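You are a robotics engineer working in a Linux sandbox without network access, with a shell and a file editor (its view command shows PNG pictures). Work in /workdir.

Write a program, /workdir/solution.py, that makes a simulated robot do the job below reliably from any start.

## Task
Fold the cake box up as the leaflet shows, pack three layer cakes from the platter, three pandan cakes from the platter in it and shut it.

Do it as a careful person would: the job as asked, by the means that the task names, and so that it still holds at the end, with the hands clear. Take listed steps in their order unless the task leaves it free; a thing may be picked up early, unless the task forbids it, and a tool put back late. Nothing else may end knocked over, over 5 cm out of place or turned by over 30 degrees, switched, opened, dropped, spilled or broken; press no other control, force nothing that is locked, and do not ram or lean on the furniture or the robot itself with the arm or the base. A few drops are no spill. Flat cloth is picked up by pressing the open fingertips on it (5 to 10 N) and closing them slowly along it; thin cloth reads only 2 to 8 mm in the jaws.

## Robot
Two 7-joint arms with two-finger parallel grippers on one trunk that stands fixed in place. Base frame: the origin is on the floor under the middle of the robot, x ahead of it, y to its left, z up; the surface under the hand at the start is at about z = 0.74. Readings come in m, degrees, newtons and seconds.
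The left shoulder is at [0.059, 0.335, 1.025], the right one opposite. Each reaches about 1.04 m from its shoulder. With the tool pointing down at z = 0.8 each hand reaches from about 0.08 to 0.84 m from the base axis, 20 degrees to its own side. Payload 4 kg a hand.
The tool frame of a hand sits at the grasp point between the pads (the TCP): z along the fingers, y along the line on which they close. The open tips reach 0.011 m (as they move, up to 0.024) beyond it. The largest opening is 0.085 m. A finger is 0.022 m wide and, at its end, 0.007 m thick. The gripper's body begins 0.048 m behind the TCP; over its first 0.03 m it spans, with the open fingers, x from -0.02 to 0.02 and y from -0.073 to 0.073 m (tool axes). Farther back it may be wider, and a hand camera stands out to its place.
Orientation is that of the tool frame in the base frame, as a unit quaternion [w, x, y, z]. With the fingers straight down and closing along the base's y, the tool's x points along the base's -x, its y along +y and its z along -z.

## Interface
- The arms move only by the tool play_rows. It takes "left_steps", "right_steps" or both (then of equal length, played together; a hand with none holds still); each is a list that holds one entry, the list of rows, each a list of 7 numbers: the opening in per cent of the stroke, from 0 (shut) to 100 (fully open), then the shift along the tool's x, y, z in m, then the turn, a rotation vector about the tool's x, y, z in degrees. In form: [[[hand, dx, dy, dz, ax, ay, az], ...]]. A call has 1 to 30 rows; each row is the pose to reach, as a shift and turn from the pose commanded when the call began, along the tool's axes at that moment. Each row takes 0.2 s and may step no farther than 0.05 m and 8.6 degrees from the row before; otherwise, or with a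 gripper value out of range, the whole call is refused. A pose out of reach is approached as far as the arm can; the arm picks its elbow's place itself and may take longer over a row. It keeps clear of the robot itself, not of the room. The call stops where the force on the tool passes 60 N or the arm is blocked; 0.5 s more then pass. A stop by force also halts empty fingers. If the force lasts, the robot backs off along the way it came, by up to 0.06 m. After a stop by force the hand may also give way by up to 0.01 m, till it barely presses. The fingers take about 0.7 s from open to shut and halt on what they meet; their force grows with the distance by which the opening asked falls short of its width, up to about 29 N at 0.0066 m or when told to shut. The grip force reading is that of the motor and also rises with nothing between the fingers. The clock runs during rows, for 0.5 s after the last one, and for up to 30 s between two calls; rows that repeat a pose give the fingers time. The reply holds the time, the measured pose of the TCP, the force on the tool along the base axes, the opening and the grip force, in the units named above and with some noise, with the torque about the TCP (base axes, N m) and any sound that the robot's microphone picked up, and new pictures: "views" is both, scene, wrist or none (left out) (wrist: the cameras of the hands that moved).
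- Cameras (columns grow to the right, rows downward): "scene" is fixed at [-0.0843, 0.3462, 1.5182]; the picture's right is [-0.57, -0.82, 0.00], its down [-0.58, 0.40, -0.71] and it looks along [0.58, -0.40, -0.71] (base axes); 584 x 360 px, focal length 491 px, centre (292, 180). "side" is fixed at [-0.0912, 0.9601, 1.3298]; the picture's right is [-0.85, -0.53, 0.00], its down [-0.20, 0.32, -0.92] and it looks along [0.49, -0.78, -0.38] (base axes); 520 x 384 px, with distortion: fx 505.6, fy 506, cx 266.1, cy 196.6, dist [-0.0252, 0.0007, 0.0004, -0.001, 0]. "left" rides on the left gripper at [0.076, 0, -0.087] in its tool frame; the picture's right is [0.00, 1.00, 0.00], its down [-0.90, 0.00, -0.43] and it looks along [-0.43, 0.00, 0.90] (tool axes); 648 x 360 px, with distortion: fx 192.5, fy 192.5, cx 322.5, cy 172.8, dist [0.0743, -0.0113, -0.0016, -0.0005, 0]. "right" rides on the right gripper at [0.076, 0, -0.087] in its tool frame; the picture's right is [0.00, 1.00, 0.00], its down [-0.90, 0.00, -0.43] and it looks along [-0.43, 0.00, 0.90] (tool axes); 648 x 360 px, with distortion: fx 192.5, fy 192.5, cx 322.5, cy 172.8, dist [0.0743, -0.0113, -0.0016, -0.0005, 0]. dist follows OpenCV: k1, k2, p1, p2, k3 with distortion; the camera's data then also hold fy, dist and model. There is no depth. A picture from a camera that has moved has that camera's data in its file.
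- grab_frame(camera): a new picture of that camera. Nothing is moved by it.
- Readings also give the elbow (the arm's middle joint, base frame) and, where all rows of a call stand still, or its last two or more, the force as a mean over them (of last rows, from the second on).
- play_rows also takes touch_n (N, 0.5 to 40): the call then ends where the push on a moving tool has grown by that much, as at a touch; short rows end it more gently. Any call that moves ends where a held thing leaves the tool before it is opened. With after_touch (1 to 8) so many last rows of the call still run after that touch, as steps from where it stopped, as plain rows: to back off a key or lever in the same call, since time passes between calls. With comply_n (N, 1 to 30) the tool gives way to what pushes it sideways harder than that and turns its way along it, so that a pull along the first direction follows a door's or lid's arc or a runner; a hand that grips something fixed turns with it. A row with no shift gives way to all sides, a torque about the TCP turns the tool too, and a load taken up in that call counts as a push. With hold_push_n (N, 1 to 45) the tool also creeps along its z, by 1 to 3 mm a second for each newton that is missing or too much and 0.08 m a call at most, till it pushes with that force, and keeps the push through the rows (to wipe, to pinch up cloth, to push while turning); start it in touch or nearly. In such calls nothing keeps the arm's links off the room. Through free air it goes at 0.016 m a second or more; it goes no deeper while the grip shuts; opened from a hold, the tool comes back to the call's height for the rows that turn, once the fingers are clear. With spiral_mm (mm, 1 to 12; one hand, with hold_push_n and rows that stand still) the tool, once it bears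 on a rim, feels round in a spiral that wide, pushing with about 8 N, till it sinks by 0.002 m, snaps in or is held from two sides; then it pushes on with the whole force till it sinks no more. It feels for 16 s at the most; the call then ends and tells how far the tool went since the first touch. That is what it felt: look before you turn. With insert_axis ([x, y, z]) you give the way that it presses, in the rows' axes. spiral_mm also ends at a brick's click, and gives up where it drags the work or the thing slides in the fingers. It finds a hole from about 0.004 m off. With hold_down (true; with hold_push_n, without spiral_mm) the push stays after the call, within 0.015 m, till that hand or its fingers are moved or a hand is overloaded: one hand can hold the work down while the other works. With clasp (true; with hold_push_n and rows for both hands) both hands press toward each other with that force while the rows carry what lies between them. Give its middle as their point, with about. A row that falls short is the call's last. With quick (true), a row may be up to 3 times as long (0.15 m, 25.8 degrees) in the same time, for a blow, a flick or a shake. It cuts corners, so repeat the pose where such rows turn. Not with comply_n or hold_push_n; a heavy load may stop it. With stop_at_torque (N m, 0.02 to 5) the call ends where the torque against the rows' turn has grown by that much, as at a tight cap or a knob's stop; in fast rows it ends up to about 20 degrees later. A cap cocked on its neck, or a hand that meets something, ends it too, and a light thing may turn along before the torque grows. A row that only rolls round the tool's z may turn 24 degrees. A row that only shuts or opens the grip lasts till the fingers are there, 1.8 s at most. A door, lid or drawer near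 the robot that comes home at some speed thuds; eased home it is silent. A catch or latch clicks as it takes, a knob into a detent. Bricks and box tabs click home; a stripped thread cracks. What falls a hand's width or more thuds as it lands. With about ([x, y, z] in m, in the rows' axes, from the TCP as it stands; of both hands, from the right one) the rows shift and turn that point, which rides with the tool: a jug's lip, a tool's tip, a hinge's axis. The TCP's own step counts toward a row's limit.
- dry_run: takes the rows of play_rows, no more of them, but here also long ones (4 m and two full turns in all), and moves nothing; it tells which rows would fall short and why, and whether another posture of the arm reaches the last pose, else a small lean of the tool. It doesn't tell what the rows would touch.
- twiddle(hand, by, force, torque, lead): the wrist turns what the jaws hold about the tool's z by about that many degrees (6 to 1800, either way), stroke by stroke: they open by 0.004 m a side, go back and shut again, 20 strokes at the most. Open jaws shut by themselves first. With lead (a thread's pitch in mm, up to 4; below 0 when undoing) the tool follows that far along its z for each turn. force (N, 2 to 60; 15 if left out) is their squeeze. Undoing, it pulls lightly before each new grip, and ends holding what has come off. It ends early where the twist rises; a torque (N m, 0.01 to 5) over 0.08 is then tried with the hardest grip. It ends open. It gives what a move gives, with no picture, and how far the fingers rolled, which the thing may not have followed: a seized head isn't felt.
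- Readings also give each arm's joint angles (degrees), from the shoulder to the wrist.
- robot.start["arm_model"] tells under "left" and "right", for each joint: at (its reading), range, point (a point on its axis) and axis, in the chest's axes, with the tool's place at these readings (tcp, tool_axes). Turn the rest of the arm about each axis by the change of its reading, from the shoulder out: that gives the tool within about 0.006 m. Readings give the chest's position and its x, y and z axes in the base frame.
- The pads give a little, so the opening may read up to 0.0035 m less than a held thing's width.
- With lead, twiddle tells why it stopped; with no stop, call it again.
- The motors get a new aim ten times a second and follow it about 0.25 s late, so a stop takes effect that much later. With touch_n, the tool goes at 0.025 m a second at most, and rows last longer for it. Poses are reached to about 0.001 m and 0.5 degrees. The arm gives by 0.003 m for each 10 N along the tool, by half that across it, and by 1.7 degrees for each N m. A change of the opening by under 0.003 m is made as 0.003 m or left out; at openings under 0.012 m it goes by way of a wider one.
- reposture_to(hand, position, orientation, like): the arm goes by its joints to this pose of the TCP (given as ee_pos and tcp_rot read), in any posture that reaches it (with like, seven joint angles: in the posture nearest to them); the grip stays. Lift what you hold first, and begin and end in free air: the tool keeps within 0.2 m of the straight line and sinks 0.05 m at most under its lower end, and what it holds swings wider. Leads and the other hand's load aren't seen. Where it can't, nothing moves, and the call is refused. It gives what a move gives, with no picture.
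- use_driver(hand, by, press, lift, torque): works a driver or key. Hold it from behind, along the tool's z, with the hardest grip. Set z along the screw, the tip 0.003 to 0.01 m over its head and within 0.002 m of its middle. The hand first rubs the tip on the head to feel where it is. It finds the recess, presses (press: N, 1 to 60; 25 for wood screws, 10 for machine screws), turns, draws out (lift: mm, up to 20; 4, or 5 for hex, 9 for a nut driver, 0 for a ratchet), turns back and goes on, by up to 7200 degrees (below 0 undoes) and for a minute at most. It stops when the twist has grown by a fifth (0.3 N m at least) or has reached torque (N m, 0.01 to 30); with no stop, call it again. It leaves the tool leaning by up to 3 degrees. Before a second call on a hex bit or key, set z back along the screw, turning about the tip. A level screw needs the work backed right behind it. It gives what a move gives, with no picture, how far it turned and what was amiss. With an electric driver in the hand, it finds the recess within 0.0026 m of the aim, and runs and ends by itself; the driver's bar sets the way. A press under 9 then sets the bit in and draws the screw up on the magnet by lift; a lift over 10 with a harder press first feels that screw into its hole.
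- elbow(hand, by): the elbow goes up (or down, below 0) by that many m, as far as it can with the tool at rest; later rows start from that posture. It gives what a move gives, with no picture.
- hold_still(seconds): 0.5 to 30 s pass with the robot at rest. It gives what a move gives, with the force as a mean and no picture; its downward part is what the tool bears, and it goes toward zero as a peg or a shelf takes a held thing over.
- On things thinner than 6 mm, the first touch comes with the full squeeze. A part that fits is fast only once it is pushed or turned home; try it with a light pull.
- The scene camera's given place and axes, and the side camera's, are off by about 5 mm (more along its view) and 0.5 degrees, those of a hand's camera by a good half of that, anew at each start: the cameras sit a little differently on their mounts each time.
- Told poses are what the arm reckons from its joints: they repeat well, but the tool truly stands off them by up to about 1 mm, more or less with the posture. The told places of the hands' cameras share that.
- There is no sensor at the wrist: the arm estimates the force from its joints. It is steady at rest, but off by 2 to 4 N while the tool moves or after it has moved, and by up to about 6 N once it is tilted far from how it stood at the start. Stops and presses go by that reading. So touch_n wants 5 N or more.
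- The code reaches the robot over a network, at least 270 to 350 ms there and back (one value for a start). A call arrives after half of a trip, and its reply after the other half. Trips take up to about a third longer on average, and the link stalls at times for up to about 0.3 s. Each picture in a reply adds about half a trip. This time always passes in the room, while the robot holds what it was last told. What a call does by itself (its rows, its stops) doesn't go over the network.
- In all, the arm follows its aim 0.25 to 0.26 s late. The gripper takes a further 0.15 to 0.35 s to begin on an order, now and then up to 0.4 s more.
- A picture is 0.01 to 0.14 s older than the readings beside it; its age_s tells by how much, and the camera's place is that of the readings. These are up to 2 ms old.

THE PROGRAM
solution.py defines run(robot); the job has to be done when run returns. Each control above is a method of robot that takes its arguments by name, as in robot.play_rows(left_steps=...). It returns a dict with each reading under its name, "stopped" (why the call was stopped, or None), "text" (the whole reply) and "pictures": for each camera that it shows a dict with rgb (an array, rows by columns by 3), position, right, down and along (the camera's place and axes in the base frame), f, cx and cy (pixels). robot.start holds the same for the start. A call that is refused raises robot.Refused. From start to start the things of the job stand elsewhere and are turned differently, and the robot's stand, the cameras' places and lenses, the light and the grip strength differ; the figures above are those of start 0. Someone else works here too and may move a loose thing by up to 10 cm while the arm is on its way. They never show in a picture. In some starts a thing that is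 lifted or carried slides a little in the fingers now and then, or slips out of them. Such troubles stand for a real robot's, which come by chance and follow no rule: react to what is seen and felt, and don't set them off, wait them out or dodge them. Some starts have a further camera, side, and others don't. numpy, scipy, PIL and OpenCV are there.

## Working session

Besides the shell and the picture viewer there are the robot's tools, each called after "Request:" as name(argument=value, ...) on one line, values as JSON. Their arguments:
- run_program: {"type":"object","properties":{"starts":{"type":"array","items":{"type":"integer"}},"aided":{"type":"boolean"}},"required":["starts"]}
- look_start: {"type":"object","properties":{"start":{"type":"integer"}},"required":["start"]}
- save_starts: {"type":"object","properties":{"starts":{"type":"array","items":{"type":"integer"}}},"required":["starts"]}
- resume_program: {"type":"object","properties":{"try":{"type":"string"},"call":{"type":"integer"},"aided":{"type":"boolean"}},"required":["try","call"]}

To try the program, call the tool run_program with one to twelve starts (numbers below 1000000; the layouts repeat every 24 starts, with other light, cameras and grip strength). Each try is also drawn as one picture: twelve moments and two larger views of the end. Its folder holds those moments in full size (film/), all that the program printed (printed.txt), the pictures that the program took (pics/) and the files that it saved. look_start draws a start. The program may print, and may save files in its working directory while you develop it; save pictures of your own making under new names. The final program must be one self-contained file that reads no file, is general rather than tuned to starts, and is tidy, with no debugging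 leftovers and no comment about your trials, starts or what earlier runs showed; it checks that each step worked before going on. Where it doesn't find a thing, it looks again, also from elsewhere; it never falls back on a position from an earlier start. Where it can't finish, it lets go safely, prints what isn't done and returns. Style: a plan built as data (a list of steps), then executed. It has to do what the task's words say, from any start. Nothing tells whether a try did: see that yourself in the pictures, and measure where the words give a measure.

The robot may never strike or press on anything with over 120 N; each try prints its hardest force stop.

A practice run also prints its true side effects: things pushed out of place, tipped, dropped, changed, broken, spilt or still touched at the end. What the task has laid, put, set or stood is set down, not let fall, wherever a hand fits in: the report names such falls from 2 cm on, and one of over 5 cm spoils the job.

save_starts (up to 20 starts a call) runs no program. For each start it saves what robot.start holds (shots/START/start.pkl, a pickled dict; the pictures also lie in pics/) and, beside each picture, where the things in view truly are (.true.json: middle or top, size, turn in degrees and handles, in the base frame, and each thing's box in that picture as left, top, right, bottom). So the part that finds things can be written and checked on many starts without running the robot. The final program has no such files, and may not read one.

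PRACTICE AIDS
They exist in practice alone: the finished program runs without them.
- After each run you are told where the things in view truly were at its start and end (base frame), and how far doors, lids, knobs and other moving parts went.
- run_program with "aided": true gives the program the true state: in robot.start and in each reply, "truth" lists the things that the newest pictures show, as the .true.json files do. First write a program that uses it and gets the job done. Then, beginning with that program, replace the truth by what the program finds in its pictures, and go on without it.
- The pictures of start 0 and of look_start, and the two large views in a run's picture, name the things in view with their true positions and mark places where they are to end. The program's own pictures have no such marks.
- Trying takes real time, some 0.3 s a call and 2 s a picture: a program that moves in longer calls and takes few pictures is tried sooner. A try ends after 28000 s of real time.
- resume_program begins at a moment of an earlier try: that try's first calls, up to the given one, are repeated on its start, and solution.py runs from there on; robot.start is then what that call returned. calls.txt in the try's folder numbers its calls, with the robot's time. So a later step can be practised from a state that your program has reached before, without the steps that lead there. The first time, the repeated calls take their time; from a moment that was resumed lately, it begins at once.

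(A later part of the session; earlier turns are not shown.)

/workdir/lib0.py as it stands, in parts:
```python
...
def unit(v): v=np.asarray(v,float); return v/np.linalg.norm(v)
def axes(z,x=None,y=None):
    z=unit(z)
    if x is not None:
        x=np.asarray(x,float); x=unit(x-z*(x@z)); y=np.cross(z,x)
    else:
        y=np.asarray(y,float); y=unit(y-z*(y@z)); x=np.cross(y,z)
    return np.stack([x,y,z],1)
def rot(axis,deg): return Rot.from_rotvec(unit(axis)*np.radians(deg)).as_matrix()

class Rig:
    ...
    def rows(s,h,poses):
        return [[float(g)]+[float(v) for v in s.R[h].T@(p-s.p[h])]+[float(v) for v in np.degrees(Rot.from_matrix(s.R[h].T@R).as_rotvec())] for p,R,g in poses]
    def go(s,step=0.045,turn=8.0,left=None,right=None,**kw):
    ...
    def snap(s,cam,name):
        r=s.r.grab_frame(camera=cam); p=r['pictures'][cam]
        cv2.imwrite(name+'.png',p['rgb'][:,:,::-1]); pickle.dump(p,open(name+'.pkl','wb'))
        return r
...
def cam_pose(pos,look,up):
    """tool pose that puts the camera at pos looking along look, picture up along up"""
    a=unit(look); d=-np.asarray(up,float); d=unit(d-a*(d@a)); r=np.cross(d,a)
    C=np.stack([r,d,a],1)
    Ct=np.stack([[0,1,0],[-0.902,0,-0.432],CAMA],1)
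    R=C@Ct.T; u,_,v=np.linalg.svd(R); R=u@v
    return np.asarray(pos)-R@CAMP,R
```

View /workdir/v/a.png

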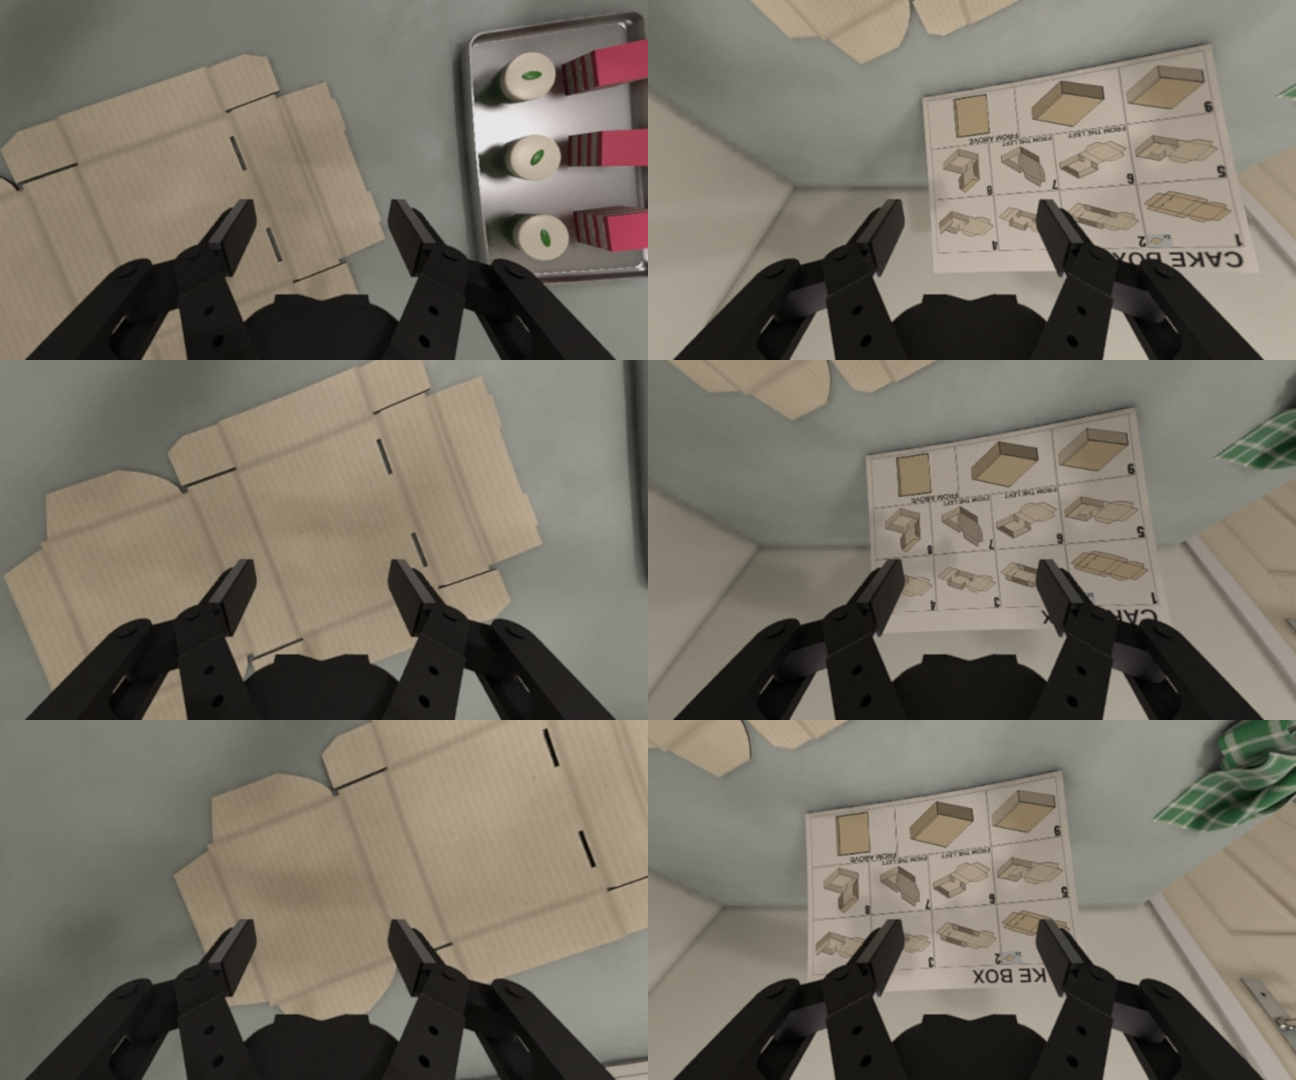

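```bash
cd /workdir; cat > e1.py <<'E'
def run(robot):
    g=Rig(robot)
    a=np.radians(-80); u=np.array([np.cos(a),np.sin(a),0]); n0=np.array([np.sin(a),-np.cos(a),0])
    foot=np.array([0.827,-0.062,0.74])+0.0965*n0
    up=unit(-n0*0.134+np.array([0,0,0.265])); n=unit(n0*0.265+np.array([0,0,0.134]))
    print(n0,foot,up,n)
    k=0
    for v,us in((0.25,(-0.15,-0.05,0.05,0.15)),(0.17,(0.15,0.05,-0.05,-0.15)),(0.10,(-0.12,0.0,0.12))):
        for uu in us:
            c=foot+up*v+u*uu
            p,R=cam_pose(c+n*0.15,-n,-up)
            g.go(right=[(p,R)]); r=g.snap('right',f'leaf{k}'); k+=1
E
cat lib0.py e1.py > solution.py
```

```text
(no output)
```

Request:
run_program(starts=[0], aided=true)

```text
start 0: the program ran to its end; ended at 27 s after 22 calls; force stops 0; side effects: none; picture: runs/004_start0/film.png
truly, at the start (base frame, m): cake box middle [0.507, -0.184, 0.741], turned -159.0 degrees; layer cake middle [0.502, 0.212, 0.755], turned -82.0 degrees; cake box inside top [0.507, -0.185, 0.743], turned -159.0 degrees; layer cake middle [0.363, 0.197, 0.755], turned -80.0 degrees; layer cake middle [0.433, 0.204, 0.755], turned -89.0 degrees; pandan cake middle [0.37, 0.127, 0.755], turned -84.0 degrees; pandan cake middle [0.51, 0.142, 0.755], turned 16.0 degrees; pandan cake middle [0.44, 0.135, 0.755], turned -34.0 degrees; platter middle [0.436, 0.171, 0.746], turned -84.0 degrees; cake box front wall middle [0.47, -0.089, 0.741], turned to -0.0 degrees (shut 90.0, open 0.0); cake box right front ear middle [0.362, -0.13, 0.741], turned to -0.0 degrees (shut 90.0, open 0.0); cake box wall top middle [0.46, -0.064, 0.741], turned to -0.0 degrees (shut 90.0, open 0.0); cake box right side middle [0.399, -0.226, 0.741],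 turned to 0.0 degrees (shut 90.0, open 0.0); cake box inner wall middle [0.45, -0.038, 0.741], turned to 0.0 degrees (shut 90.0, open 0.0); cake box left front ear middle [0.578, -0.046, 0.741], turned to -0.0 degrees (shut 90.0, open 0.0); cake box back wall middle [0.544, -0.278, 0.741], turned to -0.0 degrees (shut 90.0, open 0.0)
truly, at the end (base frame, m): cake box middle [0.507, -0.184, 0.741], turned -159.0 degrees; layer cake middle [0.502, 0.212, 0.755], turned -82.0 degrees; cake box inside top [0.507, -0.185, 0.743], turned -159.0 degrees; layer cake middle [0.363, 0.197, 0.755], turned -80.0 degrees; layer cake middle [0.433, 0.204, 0.755], turned -89.0 degrees; pandan cake middle [0.37, 0.127, 0.755], turned -84.0 degrees; pandan cake middle [0.51, 0.142, 0.755], turned 16.0 degrees; pandan cake middle [0.44, 0.135, 0.755], turned -34.0 degrees; cake box leaflet middle [0.827, -0.062, 0.873], turned -80.0 degrees; cake box left back ear middle [0.651, -0.236, 0.741], turned to 0.0 degrees (shut 90.0, open 0.0); cake box left side middle [0.615, -0.142, 0.741], turned to 0.0 degrees (shut 90.0, open 0.0); cake box left lid wing middle [0.678, -0.332, 0.741], turned to 0.0 degrees (shut 90.0, open 0.0); cake box left front ear middle [0.578, -0.046, 0.741], turned to -0.0 degrees (shut 90.0, open 0.0); cake box back wall middle [0.544, -0.278, 0.741], turned to -0.0 degrees (shut 90.0, open 0.0); cake box lid middle [0.578, -0.368, 0.741], turned to 0.0 degrees (shut 90.0, open 0.0); platter middle [0.436, 0.171, 0.746], turned -84.0 degrees
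truly, parts that move: cake box front wall turns from 90 (shut) to 0 (open) degrees: -0 at the start, -0 to -0 on the way, -0 at the end; cake box right front ear turns from 90 (shut) to 0 (open) degrees: -0 at the start, -0 to -0 on the way, -0 at the end; cake box wall top turns from 90 (shut) to 0 (open) degrees: -0 at the start, -0 to -0 on the way, -0 at the end; cake box right side turns from 90 (shut) to 0 (open) degrees: 0 at the start, 0 to 0 on the way, 0 at the end; cake box inner wall turns from 90 (shut) to 0 (open) degrees: 0 at the start, 0 to 0 on the way, 0 at the end; cake box left front ear turns from 90 (shut) to 0 (open) degrees: -0 at the start, -0 to -0 on the way, -0 at the end; cake box back wall turns from 90 (shut) to 0 (open) degrees: -0 at the start, -0 to -0 on the way, -0 at the end; cake box left side turns from 90 (shut) to 0 (open) degrees: 0 at the start, 0 to 0 on the way, 0 at the end
[-0.9848 -0.1736  0.    ] [ 0.732  -0.0788  0.74  ] [0.4444 0.0784 0.8924] [-0.8788 -0.155   0.4513]
```

```bash
cd /workdir/runs/004_start0; cat > /workdir/rect.py <<'E'
import pickle,cv2,numpy as np,sys
def unit(v): v=np.asarray(v,float); return v/np.linalg.norm(v)
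def proj(p,X):
    d=X-p['position']; x=d@p['right'];y=d@p['down'];z=d@p['along']
    x=x/z;y=y/z
    if 'dist' in p:
        k1,k2,p1,p2,k3=p['dist']; r2=x*x+y*y; k=1+k1*r2+k2*r2*r2+k3*r2**3
        x,y=x*k+2*p1*x*y+p2*(r2+2*x*x),y*k+p1*(r2+2*y*y)+2*p2*x*y
    return np.stack([p['f']*x+p['cx'],p.get('fy',p['f'])*y+p['cy']],-1)
E
python3 -c "
import sys; sys.path.insert(0,'/workdir')
from rect import *
a=np.radians(-80); u=np.array([np.cos(a),np.sin(a),0]); n0=np.array([np.sin(a),-np.cos(a),0])
foot=np.array([0.827,-0.062,0.74])+0.0965*n0
up=unit(-n0*0.134+np.array([0,0,0.265]))
k=0;rows=[]
for v,us in((0.25,(-0.15,-0.05,0.05,0.15)),(0.17,(0.15,0.05,-0.05,-0.15)),(0.10,(-0.12,0.0,0.12))):
    r={}
    for uu in us:
        p=pickle.load(open(f'leaf{k}.pkl','rb'));k+=1
        U,V=np.meshgrid(np.linspace(uu-0.06,uu+0.06,480),np.linspace(v+0.005,v-0.095,400))
        X=foot+U[...,None]*u+V[...,None]*up
        m=proj(p,X).astype(np.float32)
        r[uu]=cv2.remap(p['rgb'][:,:,::-1],m[...,0],m[...,1],cv2.INTER_LANCZOS4)
    r=[r[q] for q in sorted(r)]
    while len(r)<4: r.append(r[0]*0)
    rows.append(np.hstack(r))
im=np.vstack(rows)
cv2.imwrite('/workdir/v/a.png',np.clip(im*1.4,0,255))"
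```

```text
[ WARN:0@0.382] global loadsave.cpp:1063 imwrite_ Unsupported depth image for selected encoder is fallbacked to CV_8U.
```

View /workdir/v/a.png

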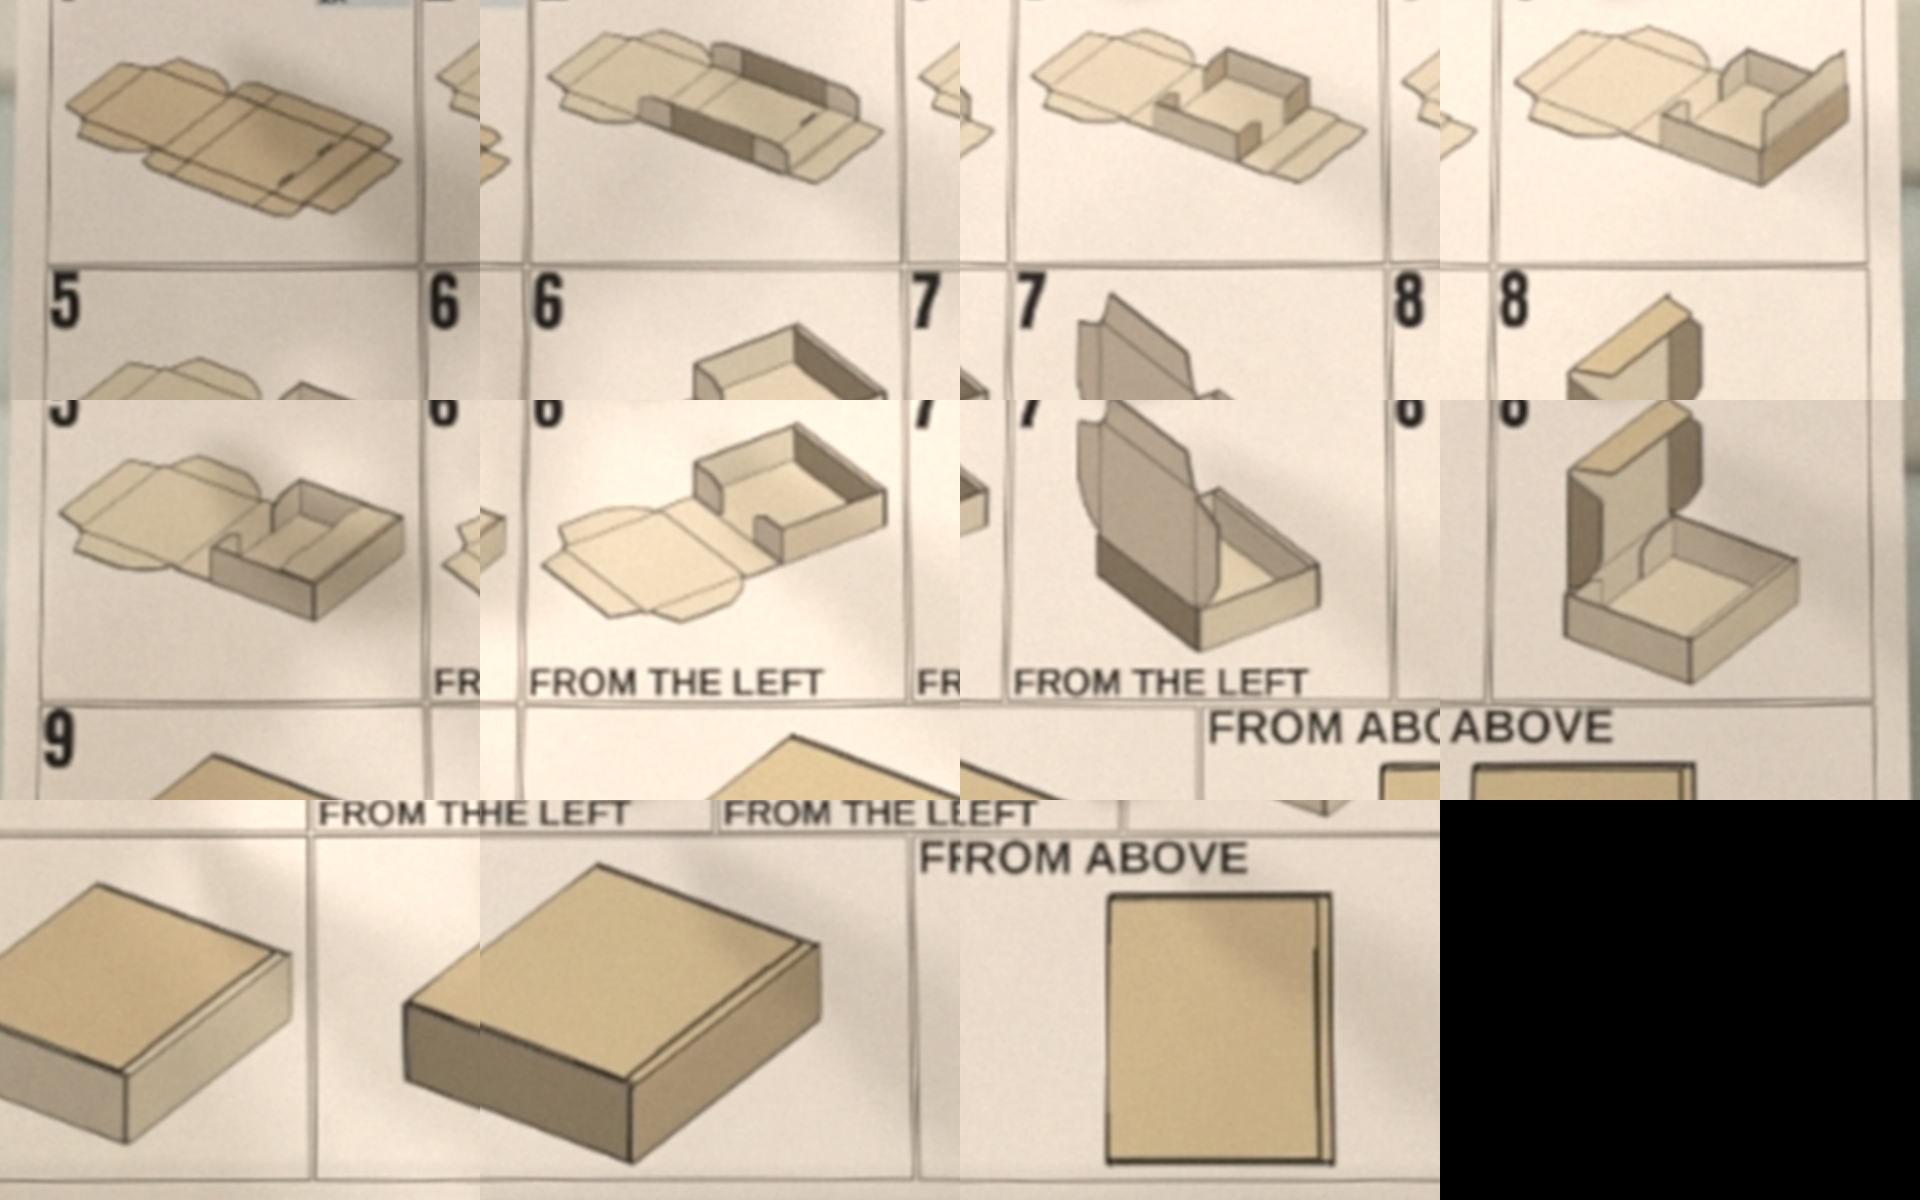

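```bash
cd /workdir/runs/003_start0; python3 -c "
import sys; sys.path.insert(0,'/workdir')
from rect import *
a=np.radians(-158.7); ex=np.array([np.cos(a),np.sin(a),0]); ey=np.array([-np.sin(a),np.cos(a),0])
c=np.array([0.507,-0.184,0.742])
S=3000
ims=[]
for k in range(3):
    p=pickle.load(open(f'blank{k}.pkl','rb'))
    Y,X=np.meshgrid(np.arange(-0.2,0.33,1/S),np.arange(-0.02,0.16,1/S))
    P=c+X[...,None]*ex+Y[...,None]*ey
    m=proj(p,P).astype(np.float32)
    im=cv2.remap(p['rgb'][:,:,::-1],m[...,0],m[...,1],cv2.INTER_CUBIC)
    im=np.clip(im*1.3,0,255).astype(np.uint8)
    for y in np.arange(-0.2,0.33,0.01):
        for x in np.arange(-0.02,0.16,0.01):
            big=abs(round(x*100))%5==0 and abs(round(y*100))%5==0
            cv2.circle(im,(int(round((y+0.2)*S)),int(round((x+0.02)*S))),2 if big else 1,(0,0,255) if big else (255,0,0),-1)
            if big: cv2.putText(im,f'{x*1000:.0f},{y*1000:.0f}',(int((y+0.2)*S)+3,int((x+0.02)*S)-3),0,0.35,(0,0,255))
    ims.append(im)
cv2.imwrite('/workdir/v/a.png',np.vstack(ims))"
```

```text
(no output)
```

View /workdir/v/a.png

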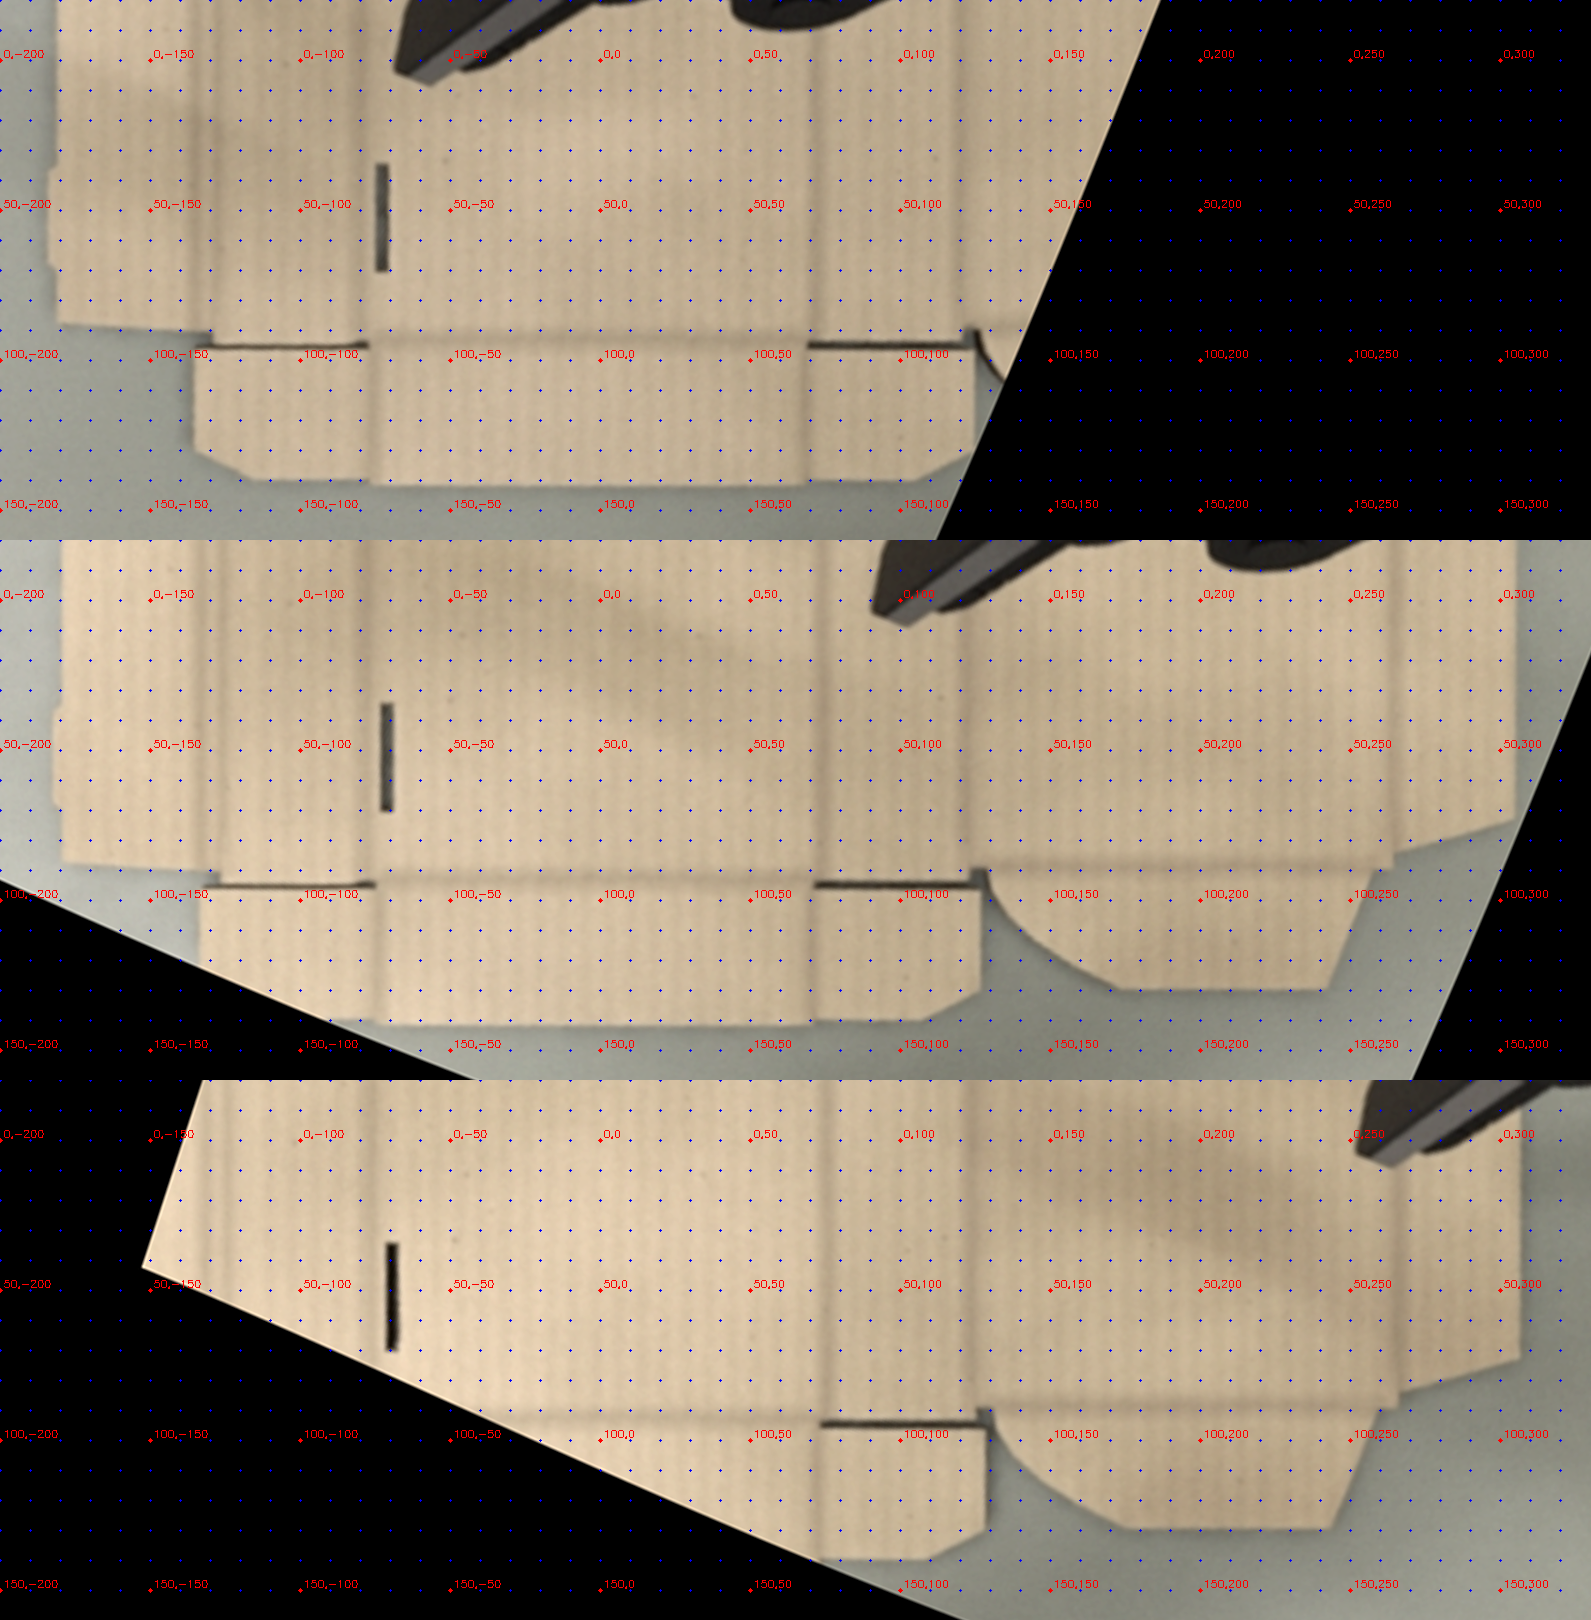

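```bash
cd /workdir; pip list 2>/dev/null | head -40; cat >> lib0.py <<'E'

def tipz(g):
    y=g/100*0.0425-0.0049
    return 0.011+np.sqrt(0.05715**2-y*y)-0.0430-0.0006*(1-g/100)
class Box:
    def __init__(s,x,y,yaw,z=0.74):
        s.o=np.array([x,y,z]); s.R=rot([0,0,1],yaw); s.yaw=yaw
    def P(s,v): return s.o+s.R@(np.asarray(v,float)/1000)
    def inv(s,p): return (np.asarray(p)-s.o)@s.R*1000
    def pose(s,tip,z,cam,g=0,off=(0,0,0)):
        R=s.R@axes(z,x=cam)
        return (s.P(tip)-R@(np.array([0,0,tipz(g)])+np.asarray(off)/1000),R,g)
def lean(dirxy,deg):
    """tool z for a hand whose body leans toward dirxy"""
    d=unit([dirxy[0],dirxy[1],0]); a=np.radians(deg)
    return -d*np.sin(a)+np.array([0,0,-np.cos(a)])
SHORT={'front wall':'FW','right front ear':'RFE','left front ear':'LFE','wall top':'TOP','right side':'RS','left side':'LS','inner wall':'IW','back wall':'BW','left back ear':'LBE','right back ear':'RBE','lid':'LID','left lid wing':'LW','right lid wing':'RW','lid flap':'FL'}
def tr(r):
    o={}
    for t in r.get('truth') or []:
        n=t['name']
        if n=='cake box': o['box']=(*t['centre'],t['yaw'],t['tilt'])
        elif 'now' in t: o[SHORT[n[9:]]]=round(t['now'])
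    return o
def show(tag,r):
    print(tag,'t%.0f'%r['clock'] if 'clock' in r else '',' '.join(f'{k}={v}' for k,v in sorted(tr(r).items())),*(['FL',np.round(r['left_wrist_force'],1),'FR',np.round(r['right_wrist_force'],1)] if 'left_wrist_force' in r else []))
def truebox(r):
    T={t['name']:t for t in r['truth']}; b=T['cake box']
    return Box(b['centre'][0],b['centre'][1],b['yaw'])
E
cat > e1.py <<'E'
def run(robot):
    g=Rig(robot)
    B=Box(0.507,-0.184,-158.7)
    zl=lean([-0.3,-1],30)
    g.go(left=[B.pose([-20,-30,80],zl,[0,1,0])],right=[B.pose([170,0,100],[0,0,-1],[1,0,0])])
    print(g.last['text'])
    r=g.go(left=[B.pose([-20,-30,15],zl,[0,1,0])],right=[B.pose([160,0,10],[0,0,-1],[1,0,0])],views='both')
    show('pre',r)
    r=g.go(right=[B.pose([160,0,-5],[0,0,-1],[1,0,0])],touch_n=6)
    print(r['text']); show('touch',r)
    print('tip',B.inv(g.p['right']+g.R['right']@[0,0,tipz(0)]))
    r=robot.hold_still(seconds=1); print(r['text'])
    r=g.go(left=[B.pose([-20,-30,-5],zl,[0,1,0])],touch_n=8)
    print('tip',B.inv(g.p['left']+g.R['left']@[0,0,tipz(0)])); show('touchL',r)
    for z in (3,2,1,0.5,0,-0.5,-1,-2,1):
        r=g.go(right=[B.pose([160,0,z],[0,0,-1],[1,0,0])]*3)
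        show(f'z{z}',r); print(B.inv(np.array(r['right_ee_pos'])+g.R['right']@[0,0,tipz(0)]))
    g.snap('scene','s1')
E
cat lib0.py e1.py > solution.py
```

```text
(no output)
```

Request:
run_program(starts=[0], aided=true)

```text
start 0: the program ran to its end; ended at 24 s after 15 calls; force stops 0; side effects: cake box is still touched; picture: runs/005_start0/film.png
truly, at the start (base frame, m): cake box middle [0.507, -0.184, 0.741], turned -159.0 degrees; layer cake middle [0.502, 0.212, 0.755], turned -82.0 degrees; cake box inside top [0.507, -0.185, 0.743], turned -159.0 degrees; layer cake middle [0.363, 0.197, 0.755], turned -80.0 degrees; layer cake middle [0.433, 0.204, 0.755], turned -89.0 degrees; pandan cake middle [0.37, 0.127, 0.755], turned -84.0 degrees; pandan cake middle [0.51, 0.142, 0.755], turned 16.0 degrees; pandan cake middle [0.44, 0.135, 0.755], turned -34.0 degrees; platter middle [0.436, 0.171, 0.746], turned -84.0 degrees; cake box front wall middle [0.47, -0.089, 0.741], turned to -0.0 degrees (shut 90.0, open 0.0); cake box right front ear middle [0.362, -0.13, 0.741], turned to -0.0 degrees (shut 90.0, open 0.0); cake box wall top middle [0.46, -0.064, 0.741], turned to -0.0 degrees (shut 90.0, open 0.0); cake box right side middle [0.399, -0.226, 0.741], turned to 0.0 degrees (shut 90.0, open 0.0); cake box inner wall middle [0.45, -0.038, 0.741], turned to 0.0 degrees (shut 90.0, open 0.0); cake box left front ear middle [0.578, -0.046, 0.741], turned to -0.0 degrees (shut 90.0, open 0.0); cake box back wall middle [0.544, -0.278, 0.741], turned to -0.0 degrees (shut 90.0, open 0.0)
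truly, at the end (base frame, m): cake box middle [0.508, -0.185, 0.741], turned -159.0 degrees; layer cake middle [0.502, 0.212, 0.755], turned -82.0 degrees; cake box inside top [0.508, -0.186, 0.743], turned -159.0 degrees; layer cake middle [0.363, 0.197, 0.755], turned -80.0 degrees; layer cake middle [0.433, 0.204, 0.755], turned -89.0 degrees; pandan cake middle [0.37, 0.127, 0.755], turned -84.0 degrees; pandan cake middle [0.51, 0.142, 0.755], turned 16.0 degrees; pandan cake middle [0.44, 0.135, 0.755], turned -34.0 degrees; cake box right side middle [0.399, -0.227, 0.742], turned to 0.0 degrees (shut 90.0, open 0.0); cake box front wall middle [0.471, -0.09, 0.742], turned to 0.0 degrees (shut 90.0, open 0.0); cake box wall top middle [0.461, -0.064, 0.742], turned to -0.0 degrees (shut 90.0, open 0.0); cake box left side middle [0.616, -0.143, 0.742], turned to 0.0 degrees (shut 90.0, open 0.0); cake box right back ear middle [0.436, -0.32, 0.742], turned to 0.0 degrees (shut 90.0, open 0.0); cake box right front ear middle [0.363, -0.131, 0.742], turned to 0.0 degrees (shut 90.0, open 0.0); cake box left front ear middle [0.579, -0.047, 0.742], turned to 0.0 degrees (shut 90.0, open 0.0); cake box inner wall middle [0.451, -0.039, 0.742], turned to -0.0 degrees (shut 90.0, open 0.0)
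truly, parts that move: cake box front wall turns from 90 (shut) to 0 (open) degrees: -0 at the start, -0 to -0 on the way, 0 at the end; cake box right front ear turns from 90 (shut) to 0 (open) degrees: -0 at the start, -0 to -0 on the way, 0 at the end; cake box wall top turns from 90 (shut) to 0 (open) degrees: -0 at the start, -0 to -0 on the way, -0 at the end; cake box right side turns from 90 (shut) to 0 (open) degrees: 0 at the start, 0 to 0 on the way, 0 at the end; cake box inner wall turns from 90 (shut) to 0 (open) degrees: 0 at the start, 0 to 0 on the way, -0 at the end; cake box left front ear turns from 90 (shut) to 0 (open) degrees: -0 at the start, -0 to -0 on the way, 0 at the end; cake box back wall turns from 90 (shut) to 0 (open) degrees: -0 at the start, -0 to -0 on the way, -0 at the end; cake box left side turns from 90 (shut) to 0 (open) degrees: 0 at the start, 0 to 0 on the way, 0 at the end
765]
left_tcp_rot: [0.205, 0.808, -0.529, 0.159]
left_wrist_force: [-0.3, 0.5, -2.1]
left_mean force: [-0.33, 0.68, -2.05]
left_ft_torque: [-0.15, -0.23, -0.03]
left_width: 0.0
left_gripper_force: 21.5
left_joint angles: [27.4, 53.6, -13.5, 86.1, -30.6, 24.8, 58.8]
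left_elbow: [0.3619, 0.179, 1.276]
right_ee_pos: [0.3581, -0.2418, 0.7643]
right_tcp_rot: [0.001, -0.186, 0.983, 0.002]
right_wrist_force: [0.0, 0.0, 0.2]
right_mean force: [0.0, -0.09, 0.09]
right_ft_torque: [0.11, -0.12, -0.02]
right_width: 0.0
right_gripper_force: 23.3
right_joint angles: [0.0, 35.4, -21.6, 131.5, 40.0, 19.1, 145.2]
right_elbow: [0.3022, -0.336, 1.369]
chest position: [0.0001, 0.0, 1.025]
chest axes: [[1.0, 0.0, 0.0], [0.0, 1.0, 0.0], [0.0, 0.0, 1.0]]
STOP stopped in row 1 (left hand): the force on the tool changed by as much as was asked; the commanded pose now lies on the row's line, as far along as the tool got
tip [-19.8846 -29.3224   8.5368]
touchL t11 FW=0 IW=0 LFE=0 LS=0 RBE=0 RFE=0 RS=0 TOP=0 box=(0.508, -0.185, 0.741, -159.0, 0) FL [-0.7  0.9  0. ] FR [ 0.2 -0.3  0.4]
z3 t12 FW=0 IW=0 LFE=0 LS=0 RBE=0 RFE=0 RS=0 TOP=0 box=(0.508, -0.185, 0.741, -159.0, 0) FL [-0.4  0.6  0.1] FR [ 0.2 -0.5  0.3]
[159.8542  -0.1795   2.6604]
z2 t14 FW=0 IW=0 LFE=0 LS=0 RBE=0 RFE=0 RS=0 TOP=0 box=(0.508, -0.185, 0.741, -159.0, 0) FL [-0.6  0.3  0.1] FR [ 0.5  0.  -0.2]
[159.9111  -0.309    1.6604]
z1 t15 FW=0 IW=0 LFE=0 LS=0 RBE=0 RFE=0 RS=0 TOP=0 box=(0.508, -0.185, 0.741, -159.0, 0) FL [-0.6  0.6  0. ] FR [ 0.4 -0.2  0.3]
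[160.0769  -0.159    0.6604]
z0.5 t16 FW=0 IW=0 LFE=0 LS=0 RBE=0 RFE=0 RS=0 TOP=0 box=(0.508, -0.185, 0.741, -159.0, 0) FL [-0.4  0.5  0. ] FR [ 0.4 -0.2  0.2]
[159.9837  -0.1227   0.7604]
z0 t18 FW=0 IW=0 LFE=0 LS=0 RBE=0 RFE=0 RS=0 TOP=0 box=(0.508, -0.185, 0.741, -159.0, 0) FL [-0.4  0.6 -0.1] FR [ 0.4 -0.2  1.2]
[160.0043  -0.3453  -0.2396]
z-0.5 t19 FW=0 IW=0 LFE=0 LS=0 RBE=0 RFE=0 RS=0 TOP=0 box=(0.508, -0.185, 0.741, -159.0, 0) FL [-0.5  0.5  0. ] FR [0.3 0.  1. ]
[160.0043  -0.3453  -0.2396]
z-1 t21 FW=0 IW=0 LFE=0 LS=0 RBE=0 RFE=0 RS=0 TOP=0 box=(0.508, -0.185, 0.741, -159.0, 0) FL [-0.4  0.6  0. ] FR [-0.1 -0.2  3.4]
[160.0043  -0.3453  -0.2396]
z-2 t22 FW=0 IW=0 LFE=0 LS=0 RBE=0 RFE=0 RS=0 TOP=0 box=(0.508, -0.185, 0.741, -159.0, 0) FL [-0.4  0.3  0.1] FR [-0.3 -0.6  6.4]
[159.9679  -0.4385  -0.2396]
z1 t24 FW=0 IW=0 LFE=0 LS=0 RBE=0 RFE=0 RS=0 TOP=0 box=(0.508, -0.185, 0.741, -159.0, 0) FL [-0.6  0.4 -0.1] FR [ 0.2 -0.7  0.5]
[159.8542  -0.1795   0.8604]
```

```bash
cd /workdir; cat > e1.py <<'E'
def run(robot):
    g=Rig(robot)
    B=Box(0.507,-0.184,-158.7)
    zl=lean([-0.3,-1],30)
    V=lambda x,z: B.pose([x,0,z],[0,0,-1],[1,0,0],off=(-11,0,0))
    g.go(left=[B.pose([-20,-30,80],zl,[0,1,0])],right=[V(150,100)])
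    r=g.go(left=[B.pose([-20,-30,15],zl,[0,1,0])],right=[V(148,10)])
    r=g.go(left=[B.pose([-20,-30,4.5],zl,[0,1,0])],right=[V(148,0.3)],step=0.004)
    show('pre',r)
    for x in (142,141,140,139,138):
        r=g.go(right=[V(x,0.3)]*2); show(f'x{x}',r); print(B.inv(np.array(r['right_ee_pos']))[0]-11)
    def arc(th,rad):
        a=np.radians(th); return V(91.5+rad*np.cos(a)+1.5*np.sin(a),1.5+rad*np.sin(a)-1.5)
    for th in (5,10,20,30,45):
        r=g.go(right=[arc(th,46.5-th/45)]*2,step=0.003,views='scene'); show(f'th{th}',r)
    r=g.go(right=[V(160,30)],views='scene'); show('rel',r)
    for th in (70,90,110,130,150):
        a=np.radians(th)
        r=g.go(right=[V(150,25),V(140,25)]+[V(91.5+38*np.cos(b)+1.5*np.sin(b),max(1.5+38*np.sin(b)-1.5*np.cos(b),0)) for b in np.radians(np.arange(60,th+1,10))],step=0.01,views='scene'); show(f'th{th}',r)
        r=g.go(right=[V(91.5+38*np.cos(b)+1.5*np.sin(b),max(1.5+38*np.sin(b)-1.5*np.cos(b),0)) for b in np.radians(np.arange(th,59,-10))]+[V(150,30)],step=0.01,views='scene'); show('rel',r)
    for i in range(3):
        r=robot.hold_still(seconds=20); show('wait',r)
E
cat lib0.py e1.py > solution.py
```

```text
(no output)
```

Request:
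run_program(starts=[0], aided=true)

```text
start 0: the program ran to its end; ended at 117 s after 27 calls; force stops 0; side effects: cake box is still touched; picture: runs/006_start0/film.png
truly, at the start (base frame, m): cake box middle [0.507, -0.184, 0.741], turned -159.0 degrees; layer cake middle [0.502, 0.212, 0.755], turned -82.0 degrees; cake box inside top [0.507, -0.185, 0.743], turned -159.0 degrees; layer cake middle [0.363, 0.197, 0.755], turned -80.0 degrees; layer cake middle [0.433, 0.204, 0.755], turned -89.0 degrees; pandan cake middle [0.37, 0.127, 0.755], turned -84.0 degrees; pandan cake middle [0.51, 0.142, 0.755], turned 16.0 degrees; pandan cake middle [0.44, 0.135, 0.755], turned -34.0 degrees; platter middle [0.436, 0.171, 0.746], turned -84.0 degrees; cake box front wall middle [0.47, -0.089, 0.741], turned to -0.0 degrees (shut 90.0, open 0.0); cake box right front ear middle [0.362, -0.13, 0.741], turned to -0.0 degrees (shut 90.0, open 0.0); cake box wall top middle [0.46, -0.064, 0.741], turned to -0.0 degrees (shut 90.0, open 0.0); cake box right side middle [0.399, -0.226, 0.741], turned to 0.0 degrees (shut 90.0, open 0.0); cake box inner wall middle [0.45, -0.038, 0.741], turned to 0.0 degrees (shut 90.0, open 0.0); cake box left front ear middle [0.578, -0.046, 0.741], turned to -0.0 degrees (shut 90.0, open 0.0); cake box back wall middle [0.544, -0.278, 0.741], turned to -0.0 degrees (shut 90.0, open 0.0)
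truly, at the end (base frame, m): cake box middle [0.508, -0.184, 0.741], turned -159.0 degrees; layer cake middle [0.502, 0.212, 0.755], turned -82.0 degrees; cake box inside top [0.509, -0.186, 0.743], turned -159.0 degrees; layer cake middle [0.363, 0.197, 0.755], turned -80.0 degrees; layer cake middle [0.433, 0.204, 0.755], turned -89.0 degrees; pandan cake middle [0.37, 0.127, 0.755], turned -84.0 degrees; pandan cake middle [0.51, 0.142, 0.755], turned 16.0 degrees; pandan cake middle [0.44, 0.135, 0.755], turned -34.0 degrees; cake box right side middle [0.4, -0.226, 0.742], turned to 1.3 degrees (shut 90.0, open 0.0); cake box front wall middle [0.471, -0.09, 0.741], turned to 0.0 degrees (shut 90.0, open 0.0); cake box wall top middle [0.461, -0.064, 0.742], turned to -0.0 degrees (shut 90.0, open 0.0); cake box left side middle [0.617, -0.142, 0.741], turned to 0.0 degrees (shut 90.0, open 0.0); cake box left front ear middle [0.579, -0.046, 0.741], turned to 0.0 degrees (shut 90.0, open 0.0); cake box inner wall middle [0.451, -0.038, 0.741], turned to 0.0 degrees (shut 90.0, open 0.0); cake box right back ear middle [0.437, -0.32, 0.742], turned to -0.0 degrees (shut 90.0, open 0.0); cake box right front ear middle [0.363, -0.131, 0.742], turned to 0.0 degrees (shut 90.0, open 0.0)
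truly, parts that move: cake box front wall turns from 90 (shut) to 0 (open) degrees: -0 at the start, -0 to -0 on the way, 0 at the end; cake box right front ear turns from 90 (shut) to 0 (open) degrees: -0 at the start, -0 to -0 on the way, 0 at the end; cake box wall top turns from 90 (shut) to 0 (open) degrees: -0 at the start, -0 to -0 on the way, -0 at the end; cake box right side turns from 90 (shut) to 0 (open) degrees: 0 at the start, 0 to 1.4 on the way, 1.3 at the end; cake box inner wall turns from 90 (shut) to 0 (open) degrees: 0 at the start, 0 to 0 on the way, 0 at the end; cake box left front ear turns from 90 (shut) to 0 (open) degrees: -0 at the start, -0 to -0 on the way, 0 at the end; cake box back wall turns from 90 (shut) to 0 (open) degrees: -0 at the start, -0 to -0 on the way, -0 at the end; cake box left side turns from 90 (shut) to 0 (open) degrees: 0 at the start, 0 to 0 on the way, 0 at the end
4, 0.741, -159.0, 0) FL [1.2 1.  2.8] FR [-2.2 -2.5  0.2]
138.82496230867267
th5 t14 FW=0 IW=0 LFE=0 LS=0 RBE=0 RFE=0 RS=1 TOP=0 box=(0.508, -0.184, 0.741, -159.0, 0) FL [0.8 1.1 2.8] FR [-0.1 -1.8 -1.1]
th10 t16 FW=0 IW=0 LFE=0 LS=0 RBE=0 RFE=0 RS=1 TOP=0 box=(0.508, -0.184, 0.741, -159.0, 0) FL [0.8 1.1 2.7] FR [-0.9 -1.2 -0.6]
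th20 t18 FW=0 IW=0 LFE=0 LS=0 RBE=0 RFE=0 RS=1 TOP=0 box=(0.508, -0.184, 0.741, -159.0, 0) FL [0.8 1.1 2.6] FR [-0.7 -1.4 -0.9]
th30 t19 FW=0 IW=0 LFE=0 LS=0 RBE=0 RFE=0 RS=1 TOP=0 box=(0.508, -0.184, 0.741, -159.0, 0) FL [0.8 1.3 2.8] FR [-0.2 -1.8 -0.8]
th45 t21 FW=0 IW=0 LFE=0 LS=0 RBE=0 RFE=0 RS=1 TOP=0 box=(0.508, -0.184, 0.741, -159.0, 0) FL [0.8 1.1 2.9] FR [ 0.1 -1.  -0.9]
rel t23 FW=0 IW=0 LFE=0 LS=0 RBE=0 RFE=0 RS=1 TOP=0 box=(0.508, -0.184, 0.741, -159.0, 0) FL [1.  1.  2.8] FR [-0.6  0.3  0.4]
th70 t26 FW=0 IW=0 LFE=0 LS=0 RBE=0 RFE=0 RS=1 TOP=0 box=(0.508, -0.184, 0.741, -159.0, 0) FL [1.  1.  2.9] FR [-1.1 -0.3 -0.4]
rel t29 FW=0 IW=0 LFE=0 LS=0 RBE=0 RFE=0 RS=1 TOP=0 box=(0.508, -0.184, 0.741, -159.0, 0) FL [0.8 1.1 2.8] FR [ 0.3 -0.1 -0.6]
th90 t31 FW=0 IW=0 LFE=0 LS=0 RBE=0 RFE=0 RS=1 TOP=0 box=(0.508, -0.184, 0.741, -159.0, 0) FL [1.  1.2 2.9] FR [-0.1 -0.8 -1.1]
rel t34 FW=0 IW=0 LFE=0 LS=0 RBE=0 RFE=0 RS=1 TOP=0 box=(0.508, -0.184, 0.741, -159.0, 0) FL [1.1 1.2 3. ] FR [ 0.3 -0.6 -0.4]
th110 t37 FW=0 IW=0 LFE=0 LS=0 RBE=0 RFE=0 RS=1 TOP=0 box=(0.508, -0.184, 0.741, -159.0, 0) FL [0.8 1.2 2.9] FR [-0.7 -0.1  0.2]
rel t40 FW=0 IW=0 LFE=0 LS=0 RBE=0 RFE=0 RS=1 TOP=0 box=(0.508, -0.184, 0.741, -159.0, 0) FL [0.9 1.1 2.7] FR [ 0.   0.3 -0.3]
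th130 t43 FW=0 IW=0 LFE=0 LS=0 RBE=0 RFE=0 RS=1 TOP=0 box=(0.508, -0.184, 0.741, -159.0, 0) FL [0.8 1.1 2.9] FR [0.2 0.  0. ]
rel t47 FW=0 IW=0 LFE=0 LS=0 RBE=0 RFE=0 RS=1 TOP=0 box=(0.508, -0.184, 0.741, -159.0, 0) FL [1.2 0.9 2.9] FR [ 0.3 -0.8  0.6]
th150 t50 FW=0 IW=0 LFE=0 LS=0 RBE=0 RFE=0 RS=1 TOP=0 box=(0.508, -0.184, 0.741, -159.0, 0) FL [0.9 1.1 2.7] FR [ 0.1  0.  -0.3]
rel t54 FW=0 IW=0 LFE=0 LS=0 RBE=0 RFE=0 RS=1 TOP=0 box=(0.508, -0.184, 0.741, -159.0, 0) FL [1.1 1.2 2.8] FR [ 0.  -0.5 -0.3]
wait t75 FW=0 IW=0 LFE=0 LS=0 RBE=0 RFE=0 RS=1 TOP=0 box=(0.508, -0.184, 0.741, -159.0, 0) FL [1. 1. 3.] FR [ 0.  -0.3 -0.4]
wait t96 FW=0 IW=0 LFE=0 LS=0 RBE=0 RFE=0 RS=1 TOP=0 box=(0.508, -0.184, 0.741, -159.0, 0) FL [0.9 0.9 2.9] FR [ 0.2 -0.4 -0.3]
wait t117 FW=0 IW=0 LFE=0 LS=0 RBE=0 RFE=0 RS=1 TOP=0 box=(0.508, -0.184, 0.741, -159.0, 0) FL [1.2 0.6 3. ] FR [-0.1 -0.3 -0.4]
```

```bash
cd /workdir; head -14 runs/006_start0/printed.txt
```

```text
OFF left [-0.0003 -0.0006  0.0037] 0.12601815978881883
pre t7 FW=0 IW=0 LFE=0 LS=0 RBE=0 RFE=0 RS=0 TOP=0 box=(0.507, -0.184, 0.741, -159.0, 0) FL [-0.1  1.9  2.9] FR [-0.3 -0.8 -0.1]
x142 t8 FW=0 IW=0 LFE=0 LS=0 RBE=0 RFE=0 RS=0 TOP=0 box=(0.507, -0.184, 0.741, -159.0, 0) FL [-0.7  2.2  3.7] FR [-0.3 -1.4 -0.8]
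141.7969489763852
x141 t9 FW=0 IW=0 LFE=0 LS=0 RBE=0 RFE=0 RS=0 TOP=0 box=(0.507, -0.184, 0.741, -159.0, 0) FL [-0.7  2.3  3.6] FR [ 0.3 -1.2 -0.5]
141.25845311649783
x140 t10 FW=0 IW=0 LFE=0 LS=0 RBE=0 RFE=0 RS=0 TOP=0 box=(0.507, -0.184, 0.741, -159.0, 0) FL [-0.6  2.3  3.4] FR [-0.2 -1.3 -0.3]
139.69509690626631
x139 t12 FW=0 IW=0 LFE=0 LS=0 RBE=0 RFE=0 RS=0 TOP=0 box=(0.507, -0.184, 0.741, -159.0, 0) FL [-0.7  2.3  3.4] FR [-1.4 -2.4 -0.3]
139.81349753596945
x138 t13 FW=0 IW=0 LFE=0 LS=0 RBE=0 RFE=0 RS=0 TOP=0 box=(0.508, -0.184, 0.741, -159.0, 0) FL [1.2 1.  2.8] FR [-2.2 -2.5  0.2]
138.82496230867267
th5 t14 FW=0 IW=0 LFE=0 LS=0 RBE=0 RFE=0 RS=1 TOP=0 box=(0.508, -0.184, 0.741, -159.0, 0) FL [0.8 1.1 2.8] FR [-0.1 -1.8 -1.1]
th10 t16 FW=0 IW=0 LFE=0 LS=0 RBE=0 RFE=0 RS=1 TOP=0 box=(0.508, -0.184, 0.741, -159.0, 0) FL [0.8 1.1 2.7] FR [-0.9 -1.2 -0.6]
```

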